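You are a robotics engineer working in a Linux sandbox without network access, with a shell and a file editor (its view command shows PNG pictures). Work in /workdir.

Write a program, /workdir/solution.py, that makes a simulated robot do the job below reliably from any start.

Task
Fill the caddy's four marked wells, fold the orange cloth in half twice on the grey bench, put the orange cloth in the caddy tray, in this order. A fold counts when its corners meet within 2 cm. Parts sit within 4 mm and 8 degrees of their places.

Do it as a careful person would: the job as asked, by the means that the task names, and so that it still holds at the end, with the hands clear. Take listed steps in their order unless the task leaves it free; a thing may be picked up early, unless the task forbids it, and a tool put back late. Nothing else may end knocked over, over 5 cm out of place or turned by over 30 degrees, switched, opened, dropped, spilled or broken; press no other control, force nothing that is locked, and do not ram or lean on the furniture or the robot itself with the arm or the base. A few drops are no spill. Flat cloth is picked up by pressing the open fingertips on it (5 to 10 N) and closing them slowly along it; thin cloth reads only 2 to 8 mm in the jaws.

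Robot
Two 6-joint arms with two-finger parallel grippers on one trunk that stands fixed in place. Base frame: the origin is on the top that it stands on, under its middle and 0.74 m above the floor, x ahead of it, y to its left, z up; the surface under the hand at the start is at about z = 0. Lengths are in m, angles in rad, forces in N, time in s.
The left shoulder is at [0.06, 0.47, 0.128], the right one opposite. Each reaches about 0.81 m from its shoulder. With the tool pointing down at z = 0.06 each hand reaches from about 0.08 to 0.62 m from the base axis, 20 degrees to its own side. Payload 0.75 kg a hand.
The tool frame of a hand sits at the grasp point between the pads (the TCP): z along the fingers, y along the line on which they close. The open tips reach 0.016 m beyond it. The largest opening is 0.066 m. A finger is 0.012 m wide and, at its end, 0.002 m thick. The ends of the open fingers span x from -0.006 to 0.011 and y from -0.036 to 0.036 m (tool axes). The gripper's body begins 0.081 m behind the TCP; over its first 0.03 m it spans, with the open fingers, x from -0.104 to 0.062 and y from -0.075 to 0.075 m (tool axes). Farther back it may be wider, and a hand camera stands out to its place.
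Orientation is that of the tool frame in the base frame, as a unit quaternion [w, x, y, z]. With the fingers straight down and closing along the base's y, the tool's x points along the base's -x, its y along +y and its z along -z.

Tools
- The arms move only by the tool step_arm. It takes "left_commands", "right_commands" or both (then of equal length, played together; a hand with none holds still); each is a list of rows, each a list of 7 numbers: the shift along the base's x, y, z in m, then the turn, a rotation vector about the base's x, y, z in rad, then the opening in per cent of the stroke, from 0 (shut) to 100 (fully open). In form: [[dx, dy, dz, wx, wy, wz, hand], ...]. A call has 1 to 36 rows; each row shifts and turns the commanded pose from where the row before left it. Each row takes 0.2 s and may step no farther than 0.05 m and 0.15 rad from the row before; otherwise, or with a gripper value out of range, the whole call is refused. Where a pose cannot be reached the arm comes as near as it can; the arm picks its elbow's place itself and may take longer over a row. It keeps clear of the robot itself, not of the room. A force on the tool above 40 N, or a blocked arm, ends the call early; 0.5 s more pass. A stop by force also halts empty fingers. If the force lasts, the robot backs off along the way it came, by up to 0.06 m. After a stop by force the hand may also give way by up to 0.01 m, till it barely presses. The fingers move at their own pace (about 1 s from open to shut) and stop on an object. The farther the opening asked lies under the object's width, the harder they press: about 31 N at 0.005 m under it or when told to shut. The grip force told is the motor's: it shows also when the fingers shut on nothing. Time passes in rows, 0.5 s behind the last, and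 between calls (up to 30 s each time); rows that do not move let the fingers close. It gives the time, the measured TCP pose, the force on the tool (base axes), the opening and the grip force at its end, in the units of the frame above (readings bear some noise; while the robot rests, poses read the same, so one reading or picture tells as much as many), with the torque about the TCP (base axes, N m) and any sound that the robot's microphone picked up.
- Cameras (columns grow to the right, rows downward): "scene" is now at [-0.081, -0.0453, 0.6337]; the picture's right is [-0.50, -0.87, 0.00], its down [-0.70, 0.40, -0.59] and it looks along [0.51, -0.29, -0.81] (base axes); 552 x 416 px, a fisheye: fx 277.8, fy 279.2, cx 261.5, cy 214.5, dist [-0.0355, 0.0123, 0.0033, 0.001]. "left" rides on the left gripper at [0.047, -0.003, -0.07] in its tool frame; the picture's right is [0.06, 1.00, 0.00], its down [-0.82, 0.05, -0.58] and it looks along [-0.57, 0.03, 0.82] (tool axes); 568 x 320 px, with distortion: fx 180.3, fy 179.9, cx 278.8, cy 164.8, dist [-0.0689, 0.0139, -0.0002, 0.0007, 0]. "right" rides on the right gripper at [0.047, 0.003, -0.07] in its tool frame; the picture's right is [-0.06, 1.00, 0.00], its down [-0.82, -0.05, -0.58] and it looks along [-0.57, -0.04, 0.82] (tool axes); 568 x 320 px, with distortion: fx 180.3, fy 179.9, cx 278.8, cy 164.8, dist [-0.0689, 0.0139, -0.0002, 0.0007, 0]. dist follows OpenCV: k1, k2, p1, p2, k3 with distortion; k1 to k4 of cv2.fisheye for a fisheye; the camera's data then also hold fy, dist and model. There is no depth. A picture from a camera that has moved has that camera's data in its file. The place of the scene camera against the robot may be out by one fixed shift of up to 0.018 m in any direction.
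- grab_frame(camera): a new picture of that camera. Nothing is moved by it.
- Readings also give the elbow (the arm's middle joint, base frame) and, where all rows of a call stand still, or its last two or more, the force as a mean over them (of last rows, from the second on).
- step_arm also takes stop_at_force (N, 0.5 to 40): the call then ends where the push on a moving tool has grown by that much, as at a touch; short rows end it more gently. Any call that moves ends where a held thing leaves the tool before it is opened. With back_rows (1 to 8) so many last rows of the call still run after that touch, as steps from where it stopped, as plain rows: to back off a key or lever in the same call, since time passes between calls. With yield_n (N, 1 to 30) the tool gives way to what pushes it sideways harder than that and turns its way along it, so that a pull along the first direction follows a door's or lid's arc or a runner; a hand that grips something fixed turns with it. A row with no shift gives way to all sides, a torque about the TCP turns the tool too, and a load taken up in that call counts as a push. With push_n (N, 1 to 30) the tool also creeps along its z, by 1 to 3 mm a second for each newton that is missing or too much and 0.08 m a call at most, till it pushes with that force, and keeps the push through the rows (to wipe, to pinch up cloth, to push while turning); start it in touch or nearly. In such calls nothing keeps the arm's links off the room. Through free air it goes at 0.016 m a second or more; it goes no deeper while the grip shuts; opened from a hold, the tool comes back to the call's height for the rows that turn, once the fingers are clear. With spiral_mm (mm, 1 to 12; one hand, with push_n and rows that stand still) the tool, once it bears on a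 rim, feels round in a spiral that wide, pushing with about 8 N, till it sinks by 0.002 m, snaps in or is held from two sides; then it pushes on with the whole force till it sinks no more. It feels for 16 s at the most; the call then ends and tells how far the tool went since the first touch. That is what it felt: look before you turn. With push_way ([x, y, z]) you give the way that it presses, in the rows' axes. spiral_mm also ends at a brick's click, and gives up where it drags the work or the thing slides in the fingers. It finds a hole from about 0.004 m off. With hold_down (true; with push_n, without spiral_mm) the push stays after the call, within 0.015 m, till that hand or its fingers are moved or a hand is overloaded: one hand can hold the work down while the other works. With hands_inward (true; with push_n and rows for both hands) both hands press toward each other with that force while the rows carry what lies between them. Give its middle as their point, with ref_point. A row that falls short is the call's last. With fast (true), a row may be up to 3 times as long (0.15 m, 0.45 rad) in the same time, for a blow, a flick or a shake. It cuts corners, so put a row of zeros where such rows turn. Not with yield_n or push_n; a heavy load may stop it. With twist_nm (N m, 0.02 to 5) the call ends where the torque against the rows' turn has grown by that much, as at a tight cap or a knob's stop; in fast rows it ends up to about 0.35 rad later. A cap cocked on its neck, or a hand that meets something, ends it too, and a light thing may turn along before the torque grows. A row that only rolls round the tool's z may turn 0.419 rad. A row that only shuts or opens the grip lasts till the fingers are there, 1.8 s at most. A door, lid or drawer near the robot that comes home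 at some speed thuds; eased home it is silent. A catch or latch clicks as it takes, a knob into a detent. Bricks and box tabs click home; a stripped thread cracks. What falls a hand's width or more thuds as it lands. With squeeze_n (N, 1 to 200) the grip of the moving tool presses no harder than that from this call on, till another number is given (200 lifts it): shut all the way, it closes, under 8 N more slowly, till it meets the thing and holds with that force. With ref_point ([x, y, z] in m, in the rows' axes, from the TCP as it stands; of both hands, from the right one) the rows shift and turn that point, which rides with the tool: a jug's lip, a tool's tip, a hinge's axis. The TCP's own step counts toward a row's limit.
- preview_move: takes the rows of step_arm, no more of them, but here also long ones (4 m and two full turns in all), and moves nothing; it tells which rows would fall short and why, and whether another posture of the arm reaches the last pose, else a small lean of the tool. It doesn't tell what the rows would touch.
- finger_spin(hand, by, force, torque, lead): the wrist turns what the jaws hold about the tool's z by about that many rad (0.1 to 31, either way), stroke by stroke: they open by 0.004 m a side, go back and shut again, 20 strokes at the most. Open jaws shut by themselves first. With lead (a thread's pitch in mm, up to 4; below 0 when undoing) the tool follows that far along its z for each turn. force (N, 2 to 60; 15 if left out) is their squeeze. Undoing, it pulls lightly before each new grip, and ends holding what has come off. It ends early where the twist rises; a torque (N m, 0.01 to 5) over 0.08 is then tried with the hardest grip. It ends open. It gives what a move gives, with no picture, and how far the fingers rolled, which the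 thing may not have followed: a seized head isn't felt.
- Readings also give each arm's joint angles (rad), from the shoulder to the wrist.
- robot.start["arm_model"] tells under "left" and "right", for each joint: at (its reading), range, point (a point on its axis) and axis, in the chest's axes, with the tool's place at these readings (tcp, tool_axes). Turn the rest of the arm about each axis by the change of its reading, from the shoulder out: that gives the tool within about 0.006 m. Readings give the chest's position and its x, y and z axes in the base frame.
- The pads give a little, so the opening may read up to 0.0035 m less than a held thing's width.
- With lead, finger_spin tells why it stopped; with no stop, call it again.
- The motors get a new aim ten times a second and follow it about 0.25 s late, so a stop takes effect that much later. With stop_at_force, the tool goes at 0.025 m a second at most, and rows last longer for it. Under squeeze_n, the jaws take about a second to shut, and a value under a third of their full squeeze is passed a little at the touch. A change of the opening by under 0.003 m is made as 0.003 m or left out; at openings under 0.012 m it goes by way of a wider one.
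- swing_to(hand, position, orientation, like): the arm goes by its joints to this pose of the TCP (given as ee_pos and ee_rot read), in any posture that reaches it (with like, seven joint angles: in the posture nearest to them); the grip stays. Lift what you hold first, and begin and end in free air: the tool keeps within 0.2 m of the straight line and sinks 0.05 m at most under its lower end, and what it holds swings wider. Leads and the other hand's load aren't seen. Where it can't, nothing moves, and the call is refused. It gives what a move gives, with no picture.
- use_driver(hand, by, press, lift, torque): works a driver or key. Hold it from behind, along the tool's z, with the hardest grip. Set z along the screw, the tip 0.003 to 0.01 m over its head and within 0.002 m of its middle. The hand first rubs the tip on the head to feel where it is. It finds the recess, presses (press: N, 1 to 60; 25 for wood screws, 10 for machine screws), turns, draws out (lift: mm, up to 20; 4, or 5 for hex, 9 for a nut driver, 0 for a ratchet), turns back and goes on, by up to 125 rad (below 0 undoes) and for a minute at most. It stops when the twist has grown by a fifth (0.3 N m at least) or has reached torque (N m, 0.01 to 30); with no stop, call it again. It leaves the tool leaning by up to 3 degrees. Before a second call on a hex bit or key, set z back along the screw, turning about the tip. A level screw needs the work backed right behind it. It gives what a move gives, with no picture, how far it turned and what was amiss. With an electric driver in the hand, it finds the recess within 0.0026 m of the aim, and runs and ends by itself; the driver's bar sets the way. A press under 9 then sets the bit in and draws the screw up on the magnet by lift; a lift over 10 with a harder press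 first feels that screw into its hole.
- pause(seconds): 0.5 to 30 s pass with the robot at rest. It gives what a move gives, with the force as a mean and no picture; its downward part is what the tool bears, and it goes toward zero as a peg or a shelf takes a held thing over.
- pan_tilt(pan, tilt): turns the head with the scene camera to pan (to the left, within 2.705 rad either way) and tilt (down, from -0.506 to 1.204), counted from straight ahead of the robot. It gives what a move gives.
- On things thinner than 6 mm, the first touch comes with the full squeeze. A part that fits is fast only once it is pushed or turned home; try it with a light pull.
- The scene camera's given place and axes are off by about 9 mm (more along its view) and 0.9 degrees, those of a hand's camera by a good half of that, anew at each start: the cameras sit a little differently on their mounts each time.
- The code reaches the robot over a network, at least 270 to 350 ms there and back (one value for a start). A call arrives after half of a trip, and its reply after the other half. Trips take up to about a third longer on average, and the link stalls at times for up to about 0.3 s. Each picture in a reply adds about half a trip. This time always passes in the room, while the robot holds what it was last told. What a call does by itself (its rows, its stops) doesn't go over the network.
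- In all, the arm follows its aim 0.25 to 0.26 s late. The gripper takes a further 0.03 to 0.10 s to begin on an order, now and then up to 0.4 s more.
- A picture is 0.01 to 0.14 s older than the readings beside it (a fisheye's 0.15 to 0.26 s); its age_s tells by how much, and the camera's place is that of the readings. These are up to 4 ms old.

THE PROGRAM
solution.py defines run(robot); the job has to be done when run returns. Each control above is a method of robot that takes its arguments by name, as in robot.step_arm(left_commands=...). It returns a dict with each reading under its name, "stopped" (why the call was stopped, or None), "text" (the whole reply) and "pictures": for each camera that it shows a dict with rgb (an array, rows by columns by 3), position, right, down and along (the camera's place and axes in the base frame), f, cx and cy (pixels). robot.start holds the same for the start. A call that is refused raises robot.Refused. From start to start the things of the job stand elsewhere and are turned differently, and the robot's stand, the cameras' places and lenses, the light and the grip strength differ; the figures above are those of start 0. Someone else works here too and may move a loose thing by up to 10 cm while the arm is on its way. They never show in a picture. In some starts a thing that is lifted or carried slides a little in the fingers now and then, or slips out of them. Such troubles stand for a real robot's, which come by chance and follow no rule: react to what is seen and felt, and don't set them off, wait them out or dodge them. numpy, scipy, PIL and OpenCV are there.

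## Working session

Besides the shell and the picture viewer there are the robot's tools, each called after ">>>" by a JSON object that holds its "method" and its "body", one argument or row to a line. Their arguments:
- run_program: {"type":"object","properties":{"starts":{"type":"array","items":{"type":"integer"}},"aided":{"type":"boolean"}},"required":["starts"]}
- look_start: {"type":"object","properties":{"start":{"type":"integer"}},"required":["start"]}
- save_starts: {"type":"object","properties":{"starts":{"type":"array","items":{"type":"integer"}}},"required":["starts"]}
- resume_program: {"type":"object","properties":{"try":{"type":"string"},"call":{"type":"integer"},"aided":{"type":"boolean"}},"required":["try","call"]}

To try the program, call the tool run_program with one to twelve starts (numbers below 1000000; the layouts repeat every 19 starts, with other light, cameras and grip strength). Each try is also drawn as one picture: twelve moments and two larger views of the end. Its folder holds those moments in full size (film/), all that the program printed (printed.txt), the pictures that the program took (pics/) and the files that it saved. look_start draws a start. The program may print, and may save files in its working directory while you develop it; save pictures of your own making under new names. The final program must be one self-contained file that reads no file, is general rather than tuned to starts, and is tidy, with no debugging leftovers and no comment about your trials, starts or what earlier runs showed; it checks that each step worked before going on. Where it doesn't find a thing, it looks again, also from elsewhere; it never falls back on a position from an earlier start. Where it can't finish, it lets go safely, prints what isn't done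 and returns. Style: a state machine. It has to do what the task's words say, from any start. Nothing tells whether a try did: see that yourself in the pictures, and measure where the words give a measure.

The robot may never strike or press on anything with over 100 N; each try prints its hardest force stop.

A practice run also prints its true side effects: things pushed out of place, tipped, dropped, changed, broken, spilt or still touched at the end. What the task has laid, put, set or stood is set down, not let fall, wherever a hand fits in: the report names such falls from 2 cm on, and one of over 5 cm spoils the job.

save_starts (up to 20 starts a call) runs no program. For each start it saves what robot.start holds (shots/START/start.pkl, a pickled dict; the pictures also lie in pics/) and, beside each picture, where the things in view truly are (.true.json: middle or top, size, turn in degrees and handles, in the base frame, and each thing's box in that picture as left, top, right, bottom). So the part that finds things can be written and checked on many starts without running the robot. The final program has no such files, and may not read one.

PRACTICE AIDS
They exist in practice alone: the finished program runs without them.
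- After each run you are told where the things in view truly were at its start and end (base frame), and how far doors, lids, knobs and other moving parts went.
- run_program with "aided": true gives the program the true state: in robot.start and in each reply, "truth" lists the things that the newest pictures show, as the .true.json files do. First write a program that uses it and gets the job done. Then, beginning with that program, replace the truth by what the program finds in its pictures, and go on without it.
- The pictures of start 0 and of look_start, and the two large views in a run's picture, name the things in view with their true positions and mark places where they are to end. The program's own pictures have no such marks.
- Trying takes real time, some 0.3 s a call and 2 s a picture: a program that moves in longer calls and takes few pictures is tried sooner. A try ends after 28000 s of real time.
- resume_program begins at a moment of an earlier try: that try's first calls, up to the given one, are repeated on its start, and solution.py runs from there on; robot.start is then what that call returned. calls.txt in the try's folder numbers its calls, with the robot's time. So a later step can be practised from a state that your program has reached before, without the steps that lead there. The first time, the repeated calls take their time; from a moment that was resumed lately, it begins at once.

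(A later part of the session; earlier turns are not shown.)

```bash
cd /workdir; cat dev/p8_job.py
```

```text
# ---------------------------------------------------------------- the job

PARK = {"left": (np.array([0.22, 0.5, 0.25]), tool_axes(0.0)), "right": (np.array([0.25, -0.47, 0.25]), tool_axes(0.0))}
LOOKOUTS = (("right", (0.28, -0.2, 0.3)), ("left", (0.28, 0.15, 0.3)), ("right", (0.45, -0.2, 0.26)),
            ("left", (0.45, 0.15, 0.26)))
SLIDES = [(slid, turned) for turned in (0.0, 0.2, -0.2, 0.45, -0.45)        # how a part may have moved in the fingers
          for slid in (0.0, 0.007, 0.014, 0.021, 0.028, 0.035, 0.042, -0.007)]
PART_TRIES = 12
SETBACKS = 16


class Wells:
    """A state machine: each state does one step, checks it and returns the state that follows."""

    def __init__(self, robot):
        self.arms = Arms(robot)
        self.caddy = None
        self.caddy_seen = None          # the caddy as the scene camera has it
        self.caddy_error = None         # the caddy as the right hand has it, in the axes of caddy_seen
        self.parts = {}                 # where each part was last seen
        self.seated = set()
        self.stowed = False             # whether the cloth was seen to lie in the tray
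        self.misses = []                # (part, place) where a closer look did not find it
        self.tries = Counter()
        self.move = None                # the move under way
        self.held = None                # pose of the held part in tool axes
        self.clutter = np.zeros((0, 4))

    # ------------------------------------------------------------ shared steps

    def obstacles(self, but=None):
        rows = [POLE, self.clutter] + [footprint(part, pose) for part, pose in self.parts.items() if part is not but]
        if self.caddy is not None:
            corners = self.caddy.outline(margin=-0.004)
            for a, b in zip(corners, np.roll(corners, 1, axis=0)):
                rows += [[[*spot[:2], 0.004, Caddy.TOP]] for spot in np.linspace(a, b, 12)]
        return np.vstack(rows)

    def travel(self, hand, goal, load=None, but=None, step=0.045):
        """Takes a hand, with the points of its load (tool axes), to a pose over whatever stands between."""
        points = hand_points(self.arms.opening[hand])
        points = points if load is None else np.vstack([points, load])
        self.arms.move({hand: route(hand, self.arms.pose[hand], goal, points, self.obstacles(but))}, step)

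    def park(self):
        arms, paths = self.arms, {}
        for hand in HANDS:
            tcp, axes = arms.pose[hand]
            if np.linalg.norm(tcp - PARK[hand][0]) > 0.04:
                start = (level(tcp, max(tcp[2], 0.2)), axes)
                poses = route(hand, start, PARK[hand], hand_points(STROKE), self.obstacles())
                paths[hand] = [start] + poses + poses[-1:] * (4 - len(poses))
        if paths:
            arms.move(paths, 0.048)

    def overview(self):
        """Parks the hands and takes a scene picture, in which the caddy is found anew."""
        self.park()
        for pan in (0.0, -0.45, 0.45):
            self.arms.head(pan, 1.0)
            view = self.arms.look("scene")
            if self.seated:
                middle, yaws, spread = self.caddy.origin, self.caddy.yaw + np.arange(-0.6, 0.61, 0.15), 0.16
            else:
                middle, yaws, spread = np.array([0.38, -0.1, 0.0]), np.arange(0, 6.28, 0.17), 0.33
            score, caddy = Caddy.search(view, middle, yaws, spread, self.tries["tray"] > 0)
            log("overview caddy", score)  #D
            if score > 0.3:
                yaws = caddy.yaw + np.arange(-0.15, 0.16, 0.02)
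                self.caddy_seen = Caddy.search(view, caddy.origin, yaws, 0.02, self.tries["tray"] > 0)[1]
                self.place_caddy(self.caddy_seen)
                return view
        raise Setback("the caddy is not in sight")

    def place_caddy(self, caddy):
        self.caddy = caddy
        self.parts.update({part: caddy.seat(part) for part in self.seated})

    def correct_caddy(self):
        """Places the caddy where the right hand will find it, by how far off the scene camera was before."""
        seen, error = self.caddy_seen, self.caddy_error
        if error:
            self.place_caddy(Caddy(seen.at(error.origin), seen.axes @ error.axes))

    def map_clutter(self, view, but_cloth=False):
        """Notes where the bench is not bare, leaving out the caddy and the parts."""
        plan = Plan((0.36, 0.0), 0.62, 0.004)
        known = np.any([view.mask("teal", 0.5)] + [part.cover(view, pose, 0.008) for part, pose in self.parts.items()], 0)
        if but_cloth:
            cloth = cv2.morphologyEx(np.uint8(view.mask("orange")), cv2.MORPH_OPEN, np.ones((4, 4), np.uint8))
            known |= cv2.dilate(cloth, np.ones((9, 9), np.uint8)) > 0
        busy = plan.lay(view, ((view.sat > 0.14) | (view.val < 0.55)) & ~known) > 0.5
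        busy &= plan.fill(self.caddy.outline(margin=0.03)) == 0
        busy &= (plan.points[..., 0] > 0.08) & (plan.points[..., 0] < WALL_X - 0.03)
        spots, counts = np.unique(np.round(plan.points[busy][:, :2] / 0.02), axis=0, return_counts=True)
        spots = 0.02 * spots[counts > 2]
        soft = view.holds(view.mask("orange"), view.project(np.c_[spots, np.zeros(len(spots))]))
        self.clutter = np.c_[spots, np.full(len(spots), 0.01), np.where(soft, 0.03, 0.042)]

    # ------------------------------------------------------------ filling the wells

    def locate(self, view, part):
        """Looks for a part anywhere in a picture but in its well, standing or lying; gives the fit and its pose."""
        def doubt(spot):
            failed = sum(other is part and np.linalg.norm(level(spot - place)) < 0.08 for other, place in self.misses)
            return 0.15 * failed + (0.3 if abs(spot[1]) > 0.42 else 0) + (1 if abs(spot[1]) > 0.7 else 0)

        free = view.free
        view.free = free & ~np.any([other.cover(view, self.caddy.seat(other), 0.006) for other in self.seated] + [~free], 0)
        score, pose = part.search(view, doubt)
        if score < 0.6 or self.tries[part]:
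            fallen = part.search(view, doubt, lying=True)
            log("lying", fallen)  #D
            score, pose = max((score, pose), (fallen[0] - 0.05, fallen[1]), key=first)
        view.free = free
        log("locate", part.name, score, pose)  #D
        return score, pose

    def in_well(self, view, part):
        """How well the picture fits the part standing in its well."""
        free, view.free = view.free, view.free & ~view.mask("teal", 0.5)
        score, _ = part.slide(view, self.caddy.seat(part), 0.007, 0.001)
        view.free = free
        log("in_well", part.name, score)  #D
        return score

    def survey(self):
        """Finds the caddy and the parts. One that was seated may be hidden; it counts unless it is seen elsewhere."""
        view = self.overview()
        self.parts = {}
        for part in PARTS:
            inside = self.in_well(view, part)
            score, pose = self.locate(view, part) if inside < 0.4 else (0.0, None)
            if score > (0.65 if part in self.seated else 0.35) and (
                    inside < 0.15 or np.linalg.norm(pose.foot - self.caddy.seat(part).foot) > 0.02):
                self.seated.discard(part)
                self.parts[part] = pose
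            elif inside > 0.15:
                self.seated.add(part)
        self.place_caddy(self.caddy)
        self.map_clutter(view)
        if len(self.seated) == len(PARTS):
            return None if self.tries["tray"] else self.survey_cloth
        if self.tries["setback"] >= SETBACKS:
            return None
        return self.choose_part if len(self.parts) == len(PARTS) else self.search_bench

    def search_bench(self):
        """Looks through the hand cameras for the parts that the scene camera does not show."""
        for hand, point in LOOKOUTS:
            missing = [part for part in PARTS if part not in self.parts]
            if missing:
                self.arms.opening[hand] = STROKE
                self.travel(hand, (np.array(point), tool_axes(outward(hand, np.array(point)), 0.1)))
                view = self.arms.look(hand)
                for part in missing:
                    score, pose = self.locate(view, part)
                    if score > 0.3:
                        self.parts[part] = pose
                self.park()
        return self.choose_part

    def plan_for(self, part):
        """Straight into the well if that is comfortable, else first to a better place or back onto its foot."""
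        pose, obstacles = self.parts[part], self.obstacles(part)
        if pose.axis[2] < 0.7:
            spots = free_spots(obstacles, self.caddy, level(pose.foot), 4)
            move = plan_move(part, pose, [Pose(spot, UP) for spot in spots], HANDS, (0.95, 1.05, 1.15), obstacles)
            turned = [Pose(spot + part.radius * UP - part.grip * axis, axis) for spot in spots[:2] for axis in ring(10)]
            if not np.isfinite(move.cost):
                turned = [goal for goal in turned if any(
                    best_grasp(hand, part, goal, 1.0, obstacles)[0] < 5 for hand in HANDS)]
                move = plan_move(part, pose, turned, HANDS, (1.57, 1.3, 1.85, 1.05, 2.1), obstacles)
            return move
        move = plan_move(part, pose, [self.caddy.seat(part)], ["right"], (0.2, 0.1, 0.0, 0.3, 0.4, 0.5, 0.6), obstacles)
        if move.cost > 6:
            spots = free_spots(obstacles, self.caddy, np.array([0.25, -0.1, 0.0]), 3)
            goals = [Pose(spot, UP) for spot in spots if np.linalg.norm(spot - pose.foot) > 0.06]
            relay = plan_move(part, pose, goals, HANDS, (0.2, 0.0, 0.4, 0.6, 0.8), obstacles)
            move = min(move, relay._replace(cost=relay.cost + 6 + 3 * self.tries[part]), key=first)
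        return move

    def choose_part(self):
        """Takes the far wells first, so that the hand camera has the empty ones under it."""
        waiting = [part for part in self.parts if part not in self.seated and self.tries[part] < PART_TRIES]
        for part in sorted(waiting, key=lambda part: -np.linalg.norm(self.caddy.seat(part).foot - SHOULDER["right"])):
            self.move = self.plan_for(part)
            log("plan", part.name, self.move.cost, self.move.hand, self.move.goal)  #D
            if np.isfinite(self.move.cost):
                self.tries[part] += 1
                return self.approach_part
        return None

    def see_part(self, view, part, tracking):
        """Finds a loose part in a hand camera's picture, where it was last seen or near there."""
        def upright(pose):
            return np.r_[pose.axis[:2] / 0.05, pose.foot[2] / 0.012]

        def fallen(pose):
            return np.r_[pose.axis[2] / 0.1, (pose.foot[2] - part.radius) / 0.012]

        last = self.parts[part]
        best = part.fit(view, last, upright if last.axis[2] > 0.7 else fallen) if tracking else (0.0, None)
        for lying in (False, True):
            if best[0] < 0.5:
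                score, pose = part.search(view, lambda spot: int(np.linalg.norm(level(spot - last.foot)) > 0.18), lying)
                if score > 0.35:
                    best = max(best, part.fit(view, pose, fallen if lying else upright), key=first)
        log("see_part", part.name, best)  #D
        if best[1]: draw(view, part.edges(view, best[1])[1])  #D
        return best[1] if best[0] > 0.4 else None

    def approach_part(self):
        """Looks at the part from above and from close by, and plans anew if it is not as it was planned for."""
        _, part, hand, axes, _, _ = self.move
        arms = self.arms
        if np.linalg.norm(arms.pose[other_hand(hand)][0] - PARK[other_hand(hand)][0]) > 0.04:
            self.park()
        arms.opening[hand] = STROKE
        for close in (False, True):
            last = self.parts[part]
            tcp = grasp_at(part, last, axes)
            if close:
                arms.move({hand: [(level(tcp, arms.pose[hand][0][2]), axes), (tcp + 0.04 * UP, axes)]}, 0.025, 1.0)
            else:
                self.travel(hand, (tcp + 0.095 * axes[:, 2] / axes[2, 2], axes))
            pose = self.see_part(arms.look(hand), part, close)
            if pose is None:
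                self.misses.append((part, last.foot))
                return self.survey
            self.parts[part] = pose
            moved = np.linalg.norm(level(pose.foot - last.foot))
            if moved > (0.015 if close else 0.05) or pose.axis @ last.axis < 0.97:
                arms.shift({hand: 0.06 * close * UP})
                return self.choose_part
        return self.grip_part

    def grip_part(self):
        _, part, hand, axes, _, _ = self.move
        arms, pose = self.arms, self.parts[part]
        if pose.axis[2] < 0.7:
            axes = turn(np.cross(axes[:, 1], unit(axes[:, 1] - pose.axis * (axes[:, 1] @ pose.axis)))) @ axes
        tcp = grasp_at(part, pose, axes)
        arms.opening[hand] = min(STROKE, part.width + 0.02)
        arms.move({hand: [(level(tcp, arms.pose[hand][0][2]), axes), (tcp, axes)]}, 0.015, 1.0)
        arms.settle({hand: tcp}, np.zeros(3), np.array([0.002, 0.002, 0.003]))
        tcp, axes = arms.pose[hand]
        self.held = Pose((pose.foot - tcp) @ axes * [1, 0, 1], unit(pose.axis @ axes * [1, 0, 1]))
        arms.grip({hand: part.width + 0.004})
        arms.grip({hand: 0.0})
        self.check_grip()
        return self.carry_part

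    def check_grip(self):
        if self.arms.gap(self.move.hand) < 0.008:
            raise Setback(f"the {self.move.part.name} is not in the fingers")

    def see_held(self, view):
        """Measures how the part sits in the fingers, where it may have slid or turned; gives its pose."""
        self.check_grip()
        part, (tcp, axes) = self.move.part, self.arms.pose[self.move.hand]
        last = Pose(tcp + axes @ self.held.foot, axes @ self.held.axis)
        up = (tcp - last.foot) @ last.axis
        free, view.free = view.free, view.free & ~self.caddy.mouth(view, part)
        best = (part.agreement(view, last) + 0.06, last)
        for slid, turned in SLIDES:
            if best[0] < 0.4 or slid == turned == 0:
                axis = turn(turned * axes[:, 1]) @ last.axis
                guess = Pose(last.foot + up * last.axis - (up + slid) * axis, axis)

                def prior(pose):
                    off = pose.foot - guess.foot + (up + slid) * (pose.axis - axis)
                    return np.r_[off @ axes / [0.004, 0.0015, 0.008], (pose.axis - axis) @ axes / [0.06, 0.04, 0.06]]

                share, pose = part.fit(view, guess, prior)
                best = max(best, (share - 2 * abs(slid) - 0.2 * abs(turned), pose), key=first)
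        pose = best[1] if best[0] > 0.25 else last
        log("see_held", round(best[0], 2), (1000 * self.held.foot).round(1), "->", (1000 * (pose.foot - tcp) @ axes).round(1), np.degrees(pose.axis @ axes).round(1))  #D
        draw(view, part.edges(view, pose)[1])  #D
        self.held = Pose((pose.foot - tcp) @ axes, pose.axis @ axes)
        view.free = free & ~part.cover(view, pose)
        return pose

    def holding_at(self, foot, axis, axes):
        """The tool pose near these axes that puts the held part's foot and axis there."""
        axes = turn(np.cross(axes @ self.held.axis, axis)) @ axes
        return foot - axes @ self.held.foot, axes

    def load(self):
        """Points round both ends of the held part (tool axes)."""
        part, (foot, axis) = self.move.part, self.held
        return np.vstack([end + part.radius * ring(8) @ frame(axis).T for end in (foot, foot + part.height * axis)])

    def carry_part(self):
        """Lifts the part, finds the caddy through the hand's camera and takes the part over its well."""
        _, part, hand, _, axes, goal = self.move
        arms = self.arms
        arms.shift({hand: 0.05 * UP}, 0.015)
        self.see_held(arms.look(hand))
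        if np.linalg.norm(goal.foot - self.caddy.seat(part).foot) > 0.001:
            return self.stand_part
        self.correct_caddy()
        lean = lean_of(self.holding_at(goal.foot, UP, axes)[1])
        if not self.caddy_error or self.tries[part] > 1:
            self.place_caddy(self.look_for_caddy(0.15, 0.04)[1][-1])
        self.see_caddy(*self.look_for_caddy(0.08, -0.01), 0.01)
        seat = self.caddy.seat(part)
        if np.linalg.norm(seat.foot - goal.foot) > 0.05:
            cost, axes = best_grasp(hand, part, seat, lean, self.obstacles(part))
            if not np.isfinite(cost):
                raise Setback("the well is out of reach")
        self.travel(hand, self.holding_at(seat.foot + 0.05 * seat.axis, seat.axis, axes), self.load(), part, 0.02)
        return self.align_part

    def look_for_caddy(self, height, back):
        """Takes the held part that high over its well and that far short of it; gives a picture and guesses."""
        _, part, hand, _, axes, _ = self.move
        tcp, axes = self.holding_at(self.caddy.seat(part).foot + height * UP, UP, axes)
        axes = turn(max(lean_of(axes) - 0.22, 0.0) * axes[:, 1]) @ axes
        tcp = tcp + back * unit(level(axes[:, 0]))
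        while np.linalg.norm(tcp - WRIST_TO_TCP * axes[:, 2] - SHOULDER[hand]) > 0.58:
            tcp = tcp - 0.01 * way(outward(hand, tcp))
        self.travel(hand, (tcp, axes), self.load(), part, 0.03)
        view = self.arms.look(hand)
        self.see_held(view)
        score, found = Caddy.search(view, self.caddy.origin, self.caddy.yaw + np.arange(-0.6, 0.61, 0.05), 0.13)
        log("caddy search", score, found and found.origin - self.caddy.origin)  #D
        return view, [self.caddy] + [found] * (score > 0.04)

    def see_caddy(self, view, guesses, leeway):
        """Fits the caddy in a hand camera's picture, leaving out what the parts in its wells cover."""
        def fit(guess):
            view.free = ~np.any([~free] + [part.cover(view, guess.seat(part), 0.002) for part in self.seated], 0)
            return guess.fit(view, self.move.part.well, leeway)

        free = view.free
        count, caddy = max(map(fit, guesses), key=first)
        if count < 45 and leeway > 0.003:
            shifted = [Caddy(guess.origin + shift, guess.axes) for guess in guesses
                       for shift in np.vstack([0.007 * ring(6), 0.015 * ring(10)])]
            count, caddy = max((count + 3, caddy), *map(fit, shifted), key=first)
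        log("see_caddy", count, caddy.at(Caddy.WELLS[self.move.part.well]), np.degrees(caddy.axes[:2, 2]).round(1))  #D
        draw(view, view.project(caddy.at(caddy.edges(caddy.local(view.origin))[0])))  #D
        draw(view, caddy.match(view, 2)[1], colour=(0, 0, 255))  #D
        if count < 20 and leeway > 0.003:
            raise Setback("the wells cannot be made out")
        if count >= 10:
            self.place_caddy(caddy)

    def see_offset(self, leeway):
        """From one picture of both: the held part's foot and axis against the mouth of its well (caddy axes)."""
        view = self.arms.look(self.move.hand)
        pose = self.see_held(view)
        self.see_caddy(view, [self.caddy], leeway)
        miss, axis = self.caddy.local(pose.foot) - Caddy.WELLS[self.move.part.well], pose.axis @ self.caddy.axes
        log("OFFSET", (1000 * miss).round(1), np.degrees(axis[:2]).round(1))  #D
        return miss, np.linalg.norm(axis[:2])

    def align_part(self):
        """Brings the foot just over the well, upright."""
        part, hand, arms = self.move.part, self.move.hand, self.arms
        for look in range(6):
            miss, lean = self.see_offset(0.002 if look else 0.006)
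            if look and np.linalg.norm(miss[:2]) < 0.0008 + 0.0002 * look and 0.001 < miss[2] < 0.009 and lean < 0.06:
                break
            mouth, up = self.caddy.at(Caddy.WELLS[part.well]), self.caddy.axes[:, 2]
            if lean > 0.03 or np.linalg.norm(miss[:2]) > 0.008:
                arms.move({hand: [self.holding_at(mouth + 0.018 * up, up, arms.pose[hand][1])]}, 0.015, 1.0)
            arms.settle({hand: mouth + 0.005 * up}, self.held.foot, np.array([0.0006, 0.0006, 0.002]), run_up=True)
        return self.seat_part

    def seat_part(self):
        """Lowers the part into the well, every other time feeling for it, and lets go only when it is seen to be in."""
        part, hand, arms = self.move.part, self.move.hand, self.arms
        if self.tries[part] % 2:
            arms.shift({hand: -0.016 * UP}, 0.003)
        else:
            arms.press({hand: [0.0] * 3}, 6, spiral_mm=5)
            log("SPIRAL", arms.reply["text"][:300])  #D
        miss, _ = self.see_offset(0.002)
        if miss[2] > -0.004 or np.linalg.norm(miss[:2]) > 0.005:
            arms.shift({hand: 0.04 * UP}, 0.01)
            self.tries[part] += 1
            if self.tries[part] >= PART_TRIES:
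                raise Setback(f"the {part.name} does not go into its well")
            return self.align_part
        arms.shift({hand: -(Caddy.TOP - Caddy.FLOOR + miss[2] + 0.001) * UP}, 0.004)
        self.seated.add(part)
        self.parts[part] = self.caddy.seat(part)
        self.caddy_error = Caddy(self.caddy_seen.local(self.caddy.origin), self.caddy_seen.axes.T @ self.caddy.axes)
        return self.release_part

    def stand_part(self):
        """Sets the held part down on the bench."""
        _, part, hand, _, axes, goal = self.move
        self.travel(hand, self.holding_at(goal.foot + 0.035 * UP, goal.axis, axes), self.load(), part, 0.03)
        self.see_held(self.arms.look(hand))
        self.arms.move({hand: [self.holding_at(goal.foot + 0.012 * UP, goal.axis, axes)]}, 0.01, 1.0)
        self.arms.touch([hand], 3)
        self.parts[part] = goal
        return self.release_part

    def release_part(self):
        hand, arms = self.move.hand, self.arms
        self.held = None
        arms.grip({hand: self.move.part.width + 0.014}, 3)
        arms.shift({hand: 0.09 * UP}, 0.02)
        return self.survey

    # ------------------------------------------------------------ setbacks

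    def recover(self):
        """Puts back a part that is still held, frees the hands and starts from a new look."""
        arms = self.arms
        if self.held is not None:
            arms.grip({self.move.hand: 0.0})
        if self.held is not None and arms.gap(self.move.hand) > 0.008:
            if self.move.goal is self.parts[self.move.part]:
                return self.lower_part
            self.move = self.move._replace(place=self.move.pick, goal=self.parts[self.move.part])
            arms.shift({self.move.hand: 0.04 * UP}, 0.02)
            self.see_held(arms.look(self.move.hand))
            return self.stand_part
        self.held = None
        arms.grip({hand: max(arms.gap(hand), 0.045) for hand in HANDS})
        return self.survey

    def lower_part(self):
        """The last resort for a held part: straight down until it rests."""
        self.held = None
        self.arms.touch([self.move.hand], 3)
        return self.release_part
```

```bash
cd /workdir; ls runs | tail -14; grep -v '^T ' runs/076_start14/log.txt | cut -c1-220 | head -230
```

```text
074_start7
075_start7
076_start1
076_start11
076_start12
076_start14
076_start15
076_start16
076_start17
076_start18
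076_start2
076_start5
076_start7
076_start9
#0 == STATE survey 0.0 None
#1    move left [0.22 0.5  0.25] lag [1.6 2.5 4.5] [-0.7 -0.2  0. ] F [4.7, 1.0, 2.4] 0.0659 0.1
#1    move right [ 0.25 -0.47  0.25] lag [1.  2.5 4.1] [ 0.8 -0.1  0. ] F [5.2, 2.1, 3.5] 0.0659 0.1
#3 overview caddy 0.8447080054928741
#3 in_well spray bottle 0.06377172322994855
#3 locate spray bottle 0.9443590578525691 Pose(foot=array([0.3622, 0.0507, 0.    ]), axis=array([0., 0., 1.]))
#3 in_well lens brush 0.04753649639666326
#3 locate lens brush 0.7803935064300953 Pose(foot=array([ 0.4238,  0.0891, -0.    ]), axis=array([0., 0., 1.]))
#3 in_well swab tube 0.04645544468119166
#3 locate swab tube 1.0120983077093597 Pose(foot=array([ 0.5569, -0.016 , -0.    ]), axis=array([0., 0., 1.]))
#3 in_well air duster 0.043489100135164216
#3 locate air duster 0.7750642818990554 Pose(foot=array([ 0.25  , -0.0042,  0.    ]), axis=array([0., 0., 1.]))
#3 == STATE choose_part 5.7 None
#3 plan spray bottle 1.3930379287406067 right Pose(foot=array([ 0.4216, -0.098 ,  0.004 ]), axis=array([0., 0., 1.]))
#3 == STATE approach_part 5.7 spray bottle
#4    move right [0.3649 0.0134 0.1512] lag [-1.2 -3.7 -5.3] [-0.7  1.   0.1] F [-8.6, -11.1, -3.1] 0.0659 0.0
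#5 offsets [(array([ 0.002,  0.002, -0.006]), np.float32(0.56215817)), (array([ 0.002 ,  0.002 , -0.0065]), np.float32(0.5816111))]
#5 see_part spray bottle (np.float64(0.6463414634146342), Pose(foot=array([0.3331, 0.0661, 0.0073]), axis=array([ 0.0582, -0.0279,  0.9979])))
#6    move right [0.3361 0.0673 0.1033] lag [ 1.5 -0.1  5.3] [ 0.4 -0.1 -0.1] F [0.6, 0.7, 3.7] 0.0659 0.1
#7 offsets [(array([ 0.002,  0.002, -0.006]), np.float32(0.56215817)), (array([ 0.002 ,  0.002 , -0.0065]), np.float32(0.5816111)), (array([ 0.002 ,  0.002 , -0.0065]), np.float32(0.5623028))]
#7 see_part spray bottle (np.float64(0.7086092715231788), Pose(foot=array([0.3292, 0.0608, 0.0052]), axis=array([ 0.0905, -0.0396,  0.9951])))
#7 == STATE grip_part 14.9 spray bottle
#8    move right [0.334  0.0613 0.0611] lag [-1.1 -0.6 -1.7] [-0.1  0.2  0.3] F [1.5, 1.8, 3.1] 0.0531 0.0
#8    settle [array([1.1, 0.6, 1.7])]
#9    grip right 0.0371 0.0 [0.3336 0.0607 0.059 ] [1.3, 2.2, 3.0]
#10    grip right 0.0333 29.3 [0.3336 0.0606 0.0588] [-3.0, -3.7, 1.9]
#10 == STATE carry_part 20.9 spray bottle
#11    move right [0.334  0.0613 0.1111] lag [ -1.8  -3.6 -23.9] [-2.   1.2  0.5] F [2.6, 4.0, -5.8] 0.0333 29.4
#12 see_held 0.37 [20.8  0.  50.1] -> [22.9  2.1 49.5] [-18.9  -2.5 -54. ]
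#13    move right [ 0.393  -0.1177  0.2084] lag [ 1.1  3.6 -4.2] [-1.9  0.1  0.7] F [1.7, 0.8, -6.3] 0.0333 28.7
#14 see_held 0.52 [22.9  2.1 49.5] -> [23.9  3.6 48.9] [-19.7  -5.  -53.6]
#14 caddy search 0.20915260470825123 [-0.045  0.039  0.   ]
#15    move right [ 0.3955 -0.0594  0.1383] lag [-2.2 -3.4 10.8] [ 0.1 -0.7  0.3] F [-6.9, -9.4, -2.4] 0.0333 28.7
#16 see_held 0.61 [23.9  3.6 48.9] -> [24.   3.9 48.9] [-19.8  -5.1 -53.5]
#16 caddy search 0.09688775217888025 [-0.003 -0.006  0.   ]
#16 see_caddy 67 [ 0.3835 -0.0743  0.0252] [ 0.9 -0.9]
#17    move right [ 0.3888 -0.0716  0.1055] lag [ 0.9 -0.1 -4.9] [-0.6  0.2  0.1] F [8.2, 11.0, -1.5] 0.0333 29.5
#17 == STATE align_part 36.4 spray bottle
#18 see_held 0.62 [24.   3.9 48.9] -> [24.   3.9 48.9] [-19.8  -5.1 -53.5]
#18 see_caddy 58 [ 0.3882 -0.0788  0.0251] [ 1.7 -1.8]
#18 OFFSET [-3.7 -4.5 20.9] [-1.4 -0.9]
#18    settle [array([  3.4,  -3.8, -16.2])]
#19    move right [ 0.3922 -0.0754  0.0894] lag [1.6 0.5 9.4] [ 0.8 -0.9 -0.1] F [1.3, 1.2, 3.3] 0.0333 29.4
#19    settle [array([ -1.5,  -1.7, -14.3])]
#20    move right [ 0.3908 -0.077   0.0751] lag [ 1.7 -1.5 10.3] [ 0.8 -0.9 -0.3] F [-0.1, 0.6, 3.1] 0.0333 29.1
#20    settle [array([-0.2,  2. , -0.9])]
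#21    move right [ 0.3906 -0.0751  0.0742] lag [ 2.7 -0.4  9.4] [ 0.9 -0.9 -0.3] F [0.5, -0.2, 2.9] 0.0333 29.1
#22 see_held 0.59 [24.   3.9 48.9] -> [24.   3.9 48.9] [-19.8  -5.1 -53.5]
#22 see_caddy 50 [ 0.3902 -0.0798  0.0261] [ 1.8 -1.9]
#22 OFFSET [-2.3 -1.   3. ] [-0.  -1.9]
#23    move right [ 0.3965 -0.0782  0.0984] lag [ -4.3  -2.1 -11.8] [-1.2  0.8  0.2] F [-2.0, -2.9, -5.3] 0.0333 29.0
#23    settle [array([ 4.6,  3.7, -1.4])]
#24    move right [ 0.4011 -0.0745  0.097 ] lag [-1.6 -0.7  1.1] [0.  0.1 0.4] F [-0.1, 0.6, 3.2] 0.0333 29.2
#24    settle [array([ -3.4,  -2.6, -12.7])]
#25    move right [ 0.3977 -0.0771  0.0843] lag [0.3 0.6 2.3] [ 0.1 -0.1  0.3] F [1.1, -0.2, 1.9] 0.0333 29.0
#25    settle [array([-2. , -1.4, -1.2])]
#26    move right [ 0.3957 -0.0785  0.0831] lag [-1.1 -1.1  1.8] [-0.1 -0.1  0.2] F [1.4, 0.1, 2.4] 0.0333 28.8
#27 see_held 0.6 [24.   3.9 48.9] -> [24.   3.9 48.9] [-19.8  -5.1 -53.5]
#27 see_caddy 54 [ 0.3906 -0.0794  0.0265] [ 1.9 -2.1]
#27 OFFSET [ 2.  -1.2  3.9] [-0.2 -0.4]
#27    settle [array([1.6, 1.7, 1.1])]
#28    move right [ 0.3973 -0.0768  0.0842] lag [-1.  -1.4  0.3] [-0.2  0.2  0.2] F [0.7, 0.0, 2.9] 0.0333 29.3
#28    settle [array([0.4, 1. , 1.3])]
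#29    move right [ 0.3977 -0.0758  0.0854] lag [-1.6 -0.2  0.6] [-0.2 -0.   0.2] F [-0.3, 0.5, 2.3] 0.0333 28.6
#29    settle [array([ 0.4, -1.3, -0.2])]
#30    move right [ 0.3981 -0.0771  0.0852] lag [-0.2 -0.6  0.3] [-0.1 -0.1  0.1] F [1.1, 0.3, 2.5] 0.0333 29.3
#31 see_held 0.52 [24.   3.9 48.9] -> [24.   3.9 48.9] [-19.8  -5.1 -53.5]
#31 see_caddy 57 [ 0.3905 -0.0789  0.0269] [ 2.  -2.2]
#31 OFFSET [0.2 1.9 4.1] [-0.2 -0.4]
#31    settle [array([-1.8,  0.5,  0.9])]
#32    move right [ 0.3963 -0.0766  0.0862] lag [-1.  -1.   0.1] [ 0.1 -0.1  0.4] F [1.4, 0.9, 3.2] 0.0333 29.6
#32    settle [array([ 1.1,  0.6, -0.2])]
#33    move right [ 0.3974 -0.076   0.086 ] lag [0.2 0.4 0.6] [-0.   0.2  0.4] F [-0.6, -0.7, 2.1] 0.0333 29.6
#33    settle [array([-1. , -1.3, -0.5])]
#34    move right [ 0.3964 -0.0773  0.0855] lag [ 0.2  0.  -0.1] [-0.  -0.1  0.2] F [0.4, -0.6, 3.0] 0.0333 28.8
#35 see_held 0.53 [24.   3.9 48.9] -> [25.   3.7 48.6] [-20.6  -4.8 -53.3]
#35 see_caddy 56 [ 0.3902 -0.0791  0.0268] [ 2.1 -2.2]
#35 OFFSET [0.5 0.1 4.2] [-1.1 -0.2]
#35 == STATE seat_part 68.2 spray bottle
#36    move right [ 0.3964 -0.0773  0.0695] lag [0.1 0.2 0.5] [-0.  -0.1  0.2] F [0.7, 0.1, 3.8] 0.0333 28.4
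#37 see_held 0.54 [25.   3.7 48.6] -> [25.   3.7 48.6] [-20.6  -4.8 -53.3]
#37 see_caddy 45 [ 0.3912 -0.0802  0.0267] [ 2.2 -2.3]
#37 OFFSET [  0.   -0.4 -11.8] [-1.2 -0.3]
#38    move right [ 0.3964 -0.0773  0.0563] lag [ 0.4 -0.1  1.9] [-0.2 -0.3  0.3] F [-0.6, -1.1, 8.4] 0.0333 29.0
#38 == STATE release_part 73.5 spray bottle
#39    grip right 0.0474 0.0 [ 0.3962 -0.0775  0.055 ] [-2.8, -3.3, 1.7]
#40    move right [ 0.3964 -0.0773  0.1463] lag [ -0.5  -0.8 -19.1] [-1.8  1.2  0.2] F [2.2, 1.4, -5.8] 0.0474 0.0
#40 == STATE survey 77.2 spray bottle
#41    move right [ 0.25 -0.47  0.25] lag [ 1.3  1.5 11.5] [ 0.2 -1.3  0.2] F [5.4, 0.3, 1.4] 0.0474 0.0
#43 overview caddy 0.8018045693773624
#43 in_well spray bottle 0.7703439213943365
#43 in_well lens brush 0.04753564606433736
#43 locate lens brush 0.8078932438990711 Pose(foot=array([ 0.4228,  0.0888, -0.    ]), axis=array([0., 0., 1.]))
#43 in_well swab tube 0.049199669322540426
#43 locate swab tube 1.0152924954576306 Pose(foot=array([ 0.5566, -0.016 , -0.    ]), axis=array([0., 0., 1.]))
#43 in_well air duster 0.04368239823586066
#43 locate air duster 0.7724762576369336 Pose(foot=array([ 0.25  , -0.0042,  0.    ]), axis=array([0., 0., 1.]))
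#43 == STATE choose_part 82.4 spray bottle
#43 plan lens brush 6.015809200613021 left Pose(foot=array([0.32, 0.06, 0.  ]), axis=array([0., 0., 1.]))
#43 == STATE approach_part 82.4 lens brush
#44    move left [0.4116 0.1006 0.1466] lag [-4.8  2.2 -4.3] [-0.2  0.6  0.2] F [-7.8, 8.5, -1.0] 0.0659 0.0
#45 offsets [(array([ 0.    ,  0.0015, -0.006 ]), np.float32(0.56954503)), (array([ 0.    ,  0.0015, -0.006 ]), np.float32(0.55789906))]
#45 see_part lens brush (np.float64(0.5671641791044776), Pose(foot=array([0.3932, 0.0977, 0.004 ]), axis=array([0.0134, 0.0382, 0.9992])))
#46    move left [0.3959 0.0975 0.0956] lag [ 1.3 -0.9  6.2] [-0.2 -0.1 -0.4] F [0.6, -0.4, 3.7] 0.0659 0.1
#47 offsets [(array([ 0.    ,  0.0015, -0.006 ]), np.float32(0.56954503)), (array([ 0.    ,  0.0015, -0.006 ]), np.float32(0.55789906)), (array([ 0.    ,  0.0015, -0.006 ]), np.float32(0.5621285))]
#47 see_part lens brush (np.float64(0.6417910447761194), Pose(foot=array([0.3941, 0.0987, 0.0029]), axis=array([0.0044, 0.0355, 0.9994])))
#47 == STATE grip_part 90.6 lens brush
#48    move left [0.3964 0.0984 0.0544] lag [ 0.3 -1.3  1.6] [-0.2 -0.1 -0. ] F [0.1, -1.0, 3.2] 0.041 0.0
#48    settle [array([-0.3,  1.3, -1.6])]
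#49    grip left 0.025 0.1 [0.3968 0.0978 0.0535] [-3.1, 3.6, 1.4]
#50    grip left 0.0214 29.3 [0.3968 0.0978 0.0534] [-3.5, 4.0, 1.7]
#50 == STATE carry_part 96.8 lens brush
#51    move left [0.3964 0.0984 0.1044] lag [ -1.5   2.2 -16.7] [1.6 1.3 0.1] F [2.1, -1.0, -5.5] 0.0214 29.3
#52 see_held 0.37 [13.6 -0.  51.5] -> [ 8.7 -0.8 45.1] [ -2.6   1.5 -57.2]
#52 == STATE stand_part 98.5 lens brush
#53    move left [0.3243 0.055  0.0805] lag [-1.2  0.7  4.5] [-0.3 -0.7  0. ] F [-5.8, 9.2, -1.1] 0.0214 29.3
#54 see_held 0.49 [ 8.7 -0.8 45.1] -> [ 8.7 -0.8 45.1] [ -2.6   1.5 -57.2]
#55    move left [0.3243 0.055  0.0575] lag [ 1.5 -1.8  5.3] [-0.3 -0.5 -0.2] F [-1.0, -1.1, 3.4] 0.0214 29.0
#56    grip left 0.0214 29.1 [0.3259 0.0534 0.0551] [0.5, -0.4, 3.9]
#57    grip left 0.0214 28.8 [0.3263 0.0526 0.0543] [1.1, -2.7, 8.4]
#57 == STATE release_part 108.9 lens brush
#58    grip left 0.0352 0.1 [0.3261 0.0531 0.0545] [-2.7, 4.7, -1.8]
#59    move left [0.3263 0.0526 0.1363] lag [ -1.2   2.4 -12.8] [ 1.1  0.7 -0.2] F [1.1, -2.6, -4.9] 0.0352 0.1
#59 == STATE survey 113.5 lens brush
#60    move left [0.22 0.5  0.25] lag [ 1.5  0.7 11.2] [-0.3 -1.   0. ] F [4.0, -0.3, 1.8] 0.0352 0.0
#62 overview caddy 0.8054122347853362
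#62 in_well spray bottle 0.7839869918673803
#62 in_well lens brush 0.0475030996859265
#62 lying (np.float64(0.5959603504759088), Pose(foot=array([0.3136, 0.0433, 0.0115]), axis=array([0.9914, 0.1305, 0.    ])))
#62 locate lens brush 0.7735294530637908 Pose(foot=array([ 0.3457,  0.0476, -0.    ]), axis=array([0., 0., 1.]))
#62 in_well swab tube 0.04816947046033286
#62 locate swab tube 1.0122275743588347 Pose(foot=array([ 0.5566, -0.016 , -0.    ]), axis=array([0., 0., 1.]))
#62 in_well air duster 0.043178791290671904
#62 locate air duster 0.7756597533197068 Pose(foot=array([ 0.2501, -0.0043,  0.    ]), axis=array([0., 0., 1.]))
#62 == STATE choose_part 118.8 lens brush
#62 plan lens brush 2.338481284518535 right Pose(foot=array([ 0.4227, -0.1477,  0.004 ]), axis=array([0., 0., 1.]))
#62 == STATE approach_part 118.8 lens brush
#63    move right [0.3493 0.0104 0.1472] lag [-1.7 -1.  -0.7] [-0.   0.8 -0.3] F [-8.3, -10.5, -2.2] 0.0659 0.0
#64 see_part lens brush (np.float64(0.762589928057554), Pose(foot=array([0.3168, 0.0608, 0.0086]), axis=array([ 0.0865, -0.0316,  0.9958])))
#65    move right [0.321  0.0619 0.1005] lag [ 2.6 -0.3  4.3] [ 0.3 -0.   0.4] F [-0.4, 1.2, 4.1] 0.0659 0.0
#66 see_part lens brush (np.float64(0.6985294117647058), Pose(foot=array([0.3154, 0.0574, 0.0054]), axis=array([ 0.0917, -0.0473,  0.9947])))
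#66 == STATE grip_part 131.8 lens brush
#67    move right [0.3198 0.0578 0.0572] lag [ 1.3 -0.9 -1.2] [-0.1  0.3  0. ] F [0.6, 2.4, 3.2] 0.041 0.1
#67    settle [array([-1.3,  0.9,  1.2])]
#68    grip right 0.025 0.1 [0.3217 0.057  0.0551] [0.8, 2.2, 2.7]
#69    grip right 0.0218 28.8 [0.3219 0.0567 0.0547] [-4.3, -6.4, 1.7]
#69 == STATE carry_part 137.5 lens brush
#70    move right [0.3198 0.0578 0.1072] lag [  0.3  -3.5 -21.6] [-1.7  1.   0. ] F [1.8, 2.7, -5.1] 0.0218 29.2
#71 see_held 0.41 [18.7  0.  47.1] -> [19.2  0.8 47.3] [-13.3  -0.3 -55.7]
#72    move right [ 0.3712 -0.1571  0.2015] lag [2.2 3.6 2.9] [-0.1  0.2  0.1] F [8.5, 8.6, 1.8] 0.0218 29.2
#73 see_held 0.47 [19.2  0.8 47.3] -> [16.9  0.7 48.3] [-15.2  -2.  -55.2]
#73 caddy search 0.4442625348109934 [-0.003   0.003  -0.0005]
#74    move right [ 0.3857 -0.1069  0.135 ] lag [-1.1 -2.7 10.7] [ 0.8 -0.9 -0. ] F [0.9, -0.1, 3.7] 0.0218 28.5
#75 see_held 0.5 [16.9  0.7 48.3] -> [16.9  0.7 48.3] [-15.2  -2.  -55.2]
#75 caddy search 0.25585213459870343 [ 0.    -0.003  0.   ]
#75 see_caddy 70 [ 0.3823 -0.123   0.028 ] [ 2.2 -1.7]
#76    move right [ 0.3857 -0.1217  0.105 ] lag [-0.5 -0.5  6.4] [ 0.2 -0.6  0.3] F [0.8, 0.7, 3.8] 0.0218 28.6
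#76 == STATE align_part 152.1 lens brush
#77 see_held 0.41 [16.9  0.7 48.3] -> [16.9  0.7 48.3] [-15.2  -2.  -55.2]
#77 see_caddy 68 [ 0.3872 -0.1252  0.0291] [ 3.5 -2.3]
#77 OFFSET [-2.3 -6.2 30.5] [-0. -2.]
#78    move right [ 0.3919 -0.1244  0.0981] lag [-1.1 -3.6 -3.7] [-0.4  0.5  0.1] F [-5.7, -4.3, -0.9] 0.0218 29.0
#78    settle [array([ 0.8,  4.6, -9.3])]
#79    move right [ 0.3927 -0.1198  0.0887] lag [ 2.1 -1.4  0.4] [ 0.1 -0.1 -0.3] F [1.0, 0.2, 2.9] 0.0218 29.0
#79    settle [array([-3.7, -2.8, -4. ])]
#80    move right [ 0.389  -0.1225  0.0847] lag [ 1.3 -2.1  0.8] [ 0.1 -0.  -0.3] F [1.3, 0.5, 4.3] 0.0218 29.5
#80    settle [array([ 0.8,  0.7, -0.4])]
#81    move right [ 0.3898 -0.1219  0.0843] lag [ 1.6 -2.8  0.6] [ 0.2  0.3 -0.4] F [1.6, 0.6, 3.3] 0.0218 29.3
#82 see_held 0.48 [16.9  0.7 48.3] -> [16.9  1.2 48.3] [-15.4  -2.2 -55.2]
#82 see_caddy 55 [ 0.3898 -0.1261  0.03  ] [ 3.7 -2.5]
#82 OFFSET [-0.9 -3.2  3.3] [0.  0.1]
#82    settle [array([ 3.1, -1.4,  1.4])]
#83    move right [ 0.3929 -0.1233  0.0858] lag [ 1.5 -2.   0.8] [-0.  -0.  -0.3] F [1.4, 0.1, 3.7] 0.0218 28.7
#83    settle [array([-0.3,  0.3, -0.6])]
#84 see_held 0.46 [16.9  1.2 48.3] -> [16.9  1.2 48.3] [-15.4  -2.2 -55.2]
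#84 see_caddy 55 [ 0.3899 -0.1257  0.0302] [ 3.8 -2.5]
#84 OFFSET [-0.3 -0.1  5.2] [-0.2 -0.3]
#84 == STATE seat_part 163.9 lens brush
#85    grip right 0.0214 28.9 [ 0.3954 -0.1284  0.0558] [-1.8, 5.9, 6.1]
#85 SPIRAL t: 185.3
left_ee_pos: [0.2197, 0.5003, 0.2605]
left_ee_rot: [0.007, -0.001, 1.0, -0.003]
left_wrist_force: [0.1, -0.3, 0.0]
left_mean force: [0.4, -0.09, 0.09]
left_ft_torque: [0.0, -0.01, 0.01]
left_finger_gap: 0.0352
left_finger_force: 0.1
left_joint angles: [-0.201, -0.649, 0.0, 2.028, 0.01, 1.75
#86 see_held 0.09 [16.9  1.2 48.3] -> [16.9  1.2 48.3] [-15.4  -2.2 -55.2]
#86 see_caddy 38 [ 0.3919 -0.1285  0.03  ] [ 4.  -2.6]
#86 OFFSET [  0.5   1.1 -25.3] [0.7 0.1]
#87    move right [ 0.3954 -0.1284  0.0481] lag [0.  0.  7.7] [1.1 0.3 1.1] F [-1.4, 6.3, 6.0] 0.0214 29.5
#87 == STATE release_part 187.5 lens brush
#88    grip right 0.0355 1.1 [ 0.4003 -0.1369  0.0535] [-0.9, 3.0, 4.0]
#89    move right [ 0.3954 -0.1284  0.1381] lag [  9.6 -17.4 -11.6] [-0.9  1.6 -0.2] F [1.7, 1.2, -5.8] 0.0352 0.1
#89 == STATE survey 191.0 lens brush
#90    move right [ 0.25 -0.47  0.25] lag [10.1 -6.3  9.4] [-0.2 -0.8  0.2] F [5.6, 0.1, 3.9] 0.0352 0.1
#92 overview caddy 0.7944396981134533
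#92 in_well spray bottle 0.7830114124104515
#92 in_well lens brush 0.26768692763499713
#92 lying (np.float64(0.27136380088928896), Pose(foot=array([0.3939, 0.195 , 0.0115]), axis=array([-0.7934,  0.6088,  0.    ])))
#92 locate lens brush 0.22398712912985727 Pose(foot=array([ 0.3536,  0.2111, -0.    ]), axis=array([0., 0., 1.]))
#92 in_well swab tube 0.05378118032234669
#92 locate swab tube 1.017012444809051 Pose(foot=array([ 0.5569, -0.016 , -0.    ]), axis=array([0., 0., 1.]))
#92 in_well air duster 0.043620037845125
#92 locate air duster 0.7746584888632262 Pose(foot=array([ 0.25  , -0.0042,  0.    ]), axis=array([0., 0., 1.]))
#92 == STATE choose_part 196.2 lens brush
#92 plan swab tube 7.6434667495411714 left Pose(foot=array([0.32, 0.06, 0.  ]), axis=array([0., 0., 1.]))
#92 == STATE approach_part 196.2 swab tube
#93    move left [0.4885 0.0509 0.1492] lag [-2.8  2.2  0.4] [0.  0.4 0. ] F [-6.9, 7.0, 0.0] 0.0659 0.0
#94 see_part swab tube (np.float64(0.7952755905511811), Pose(foot=array([0.5202, 0.0021, 0.0022]), axis=array([0.008 , 0.0205, 0.9998])))
#95    move left [0.5221 0.0017 0.0963] lag [2.2 0.8 2.6] [-0.3 -0.2  0.1] F [0.0, -0.5, 4.0] 0.0659 0.0
#96 see_part swab tube (np.float64(0.8478260869565217), Pose(foot=array([0.5206, 0.0034, 0.0013]), axis=array([0.0206, 0.0065, 0.9998])))
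#96 == STATE grip_part 208.7 swab tube
#97    move left [0.5232 0.0023 0.0555] lag [-1.9  0.8  0.7] [-0.1 -0.2 -0.2] F [0.4, 1.4, 3.4] 0.047 0.2
#97    settle [array([ 1.9, -0.8, -0.7])]
#98    move left [0.5251 0.0015 0.0548] lag [-4.3  1.6 -4.6] [ 0.3  0.1 -0.2] F [-6.9, 6.5, 3.3] 0.047 0.0
#98    settle [array([ 2.4, -0.8,  5.3])]
#99    move left [0.5275 0.0006 0.06  ] lag [-5.6  1.4 -6.4] [ 0.2  0.1 -0.2] F [-7.8, 8.9, 0.8] 0.047 0.0
#99    settle [array([1.3, 0.3, 1.9])]
#100    grip left 0.031 0.1 [0.5225 0.0012 0.055 ] [-3.9, 3.5, 2.8]
#101    grip left 0.0262 28.4 [0.5232 0.0021 0.0548] [-4.3, 5.1, 2.3]
#101 == STATE carry_part 216.2 swab tube
#102    move left [0.5275 0.0006 0.11  ] lag [ -4.6   1.3 -26.3] [ 1.7  1.5 -0.4] F [1.9, -2.6, -6.2] 0.0262 29.3
#103 see_held 0.54 [38.7  0.  35.2] -> [39.8 -1.3 37.3] [-40.6   1.2 -40.4]
#103 == STATE stand_part 217.8 swab tube
#104    move left [0.3204 0.0584 0.0895] lag [ 1.3 -1.2  5.8] [-0.8  0.6  0.2] F [6.7, -7.8, -3.8] 0.0262 28.5
#105 see_held 0.61 [39.8 -1.3 37.3] -> [39.8 -1.3 37.3] [-40.6   1.2 -40.4]
#106    move left [0.3204 0.0584 0.0665] lag [-2.4  2.  10.5] [-1.1 -0.6 -0.6] F [1.0, -0.8, 2.8] 0.0262 29.2
#107    grip left 0.0262 28.4 [0.3179 0.0609 0.0689] [0.4, 0.0, 4.1]
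```

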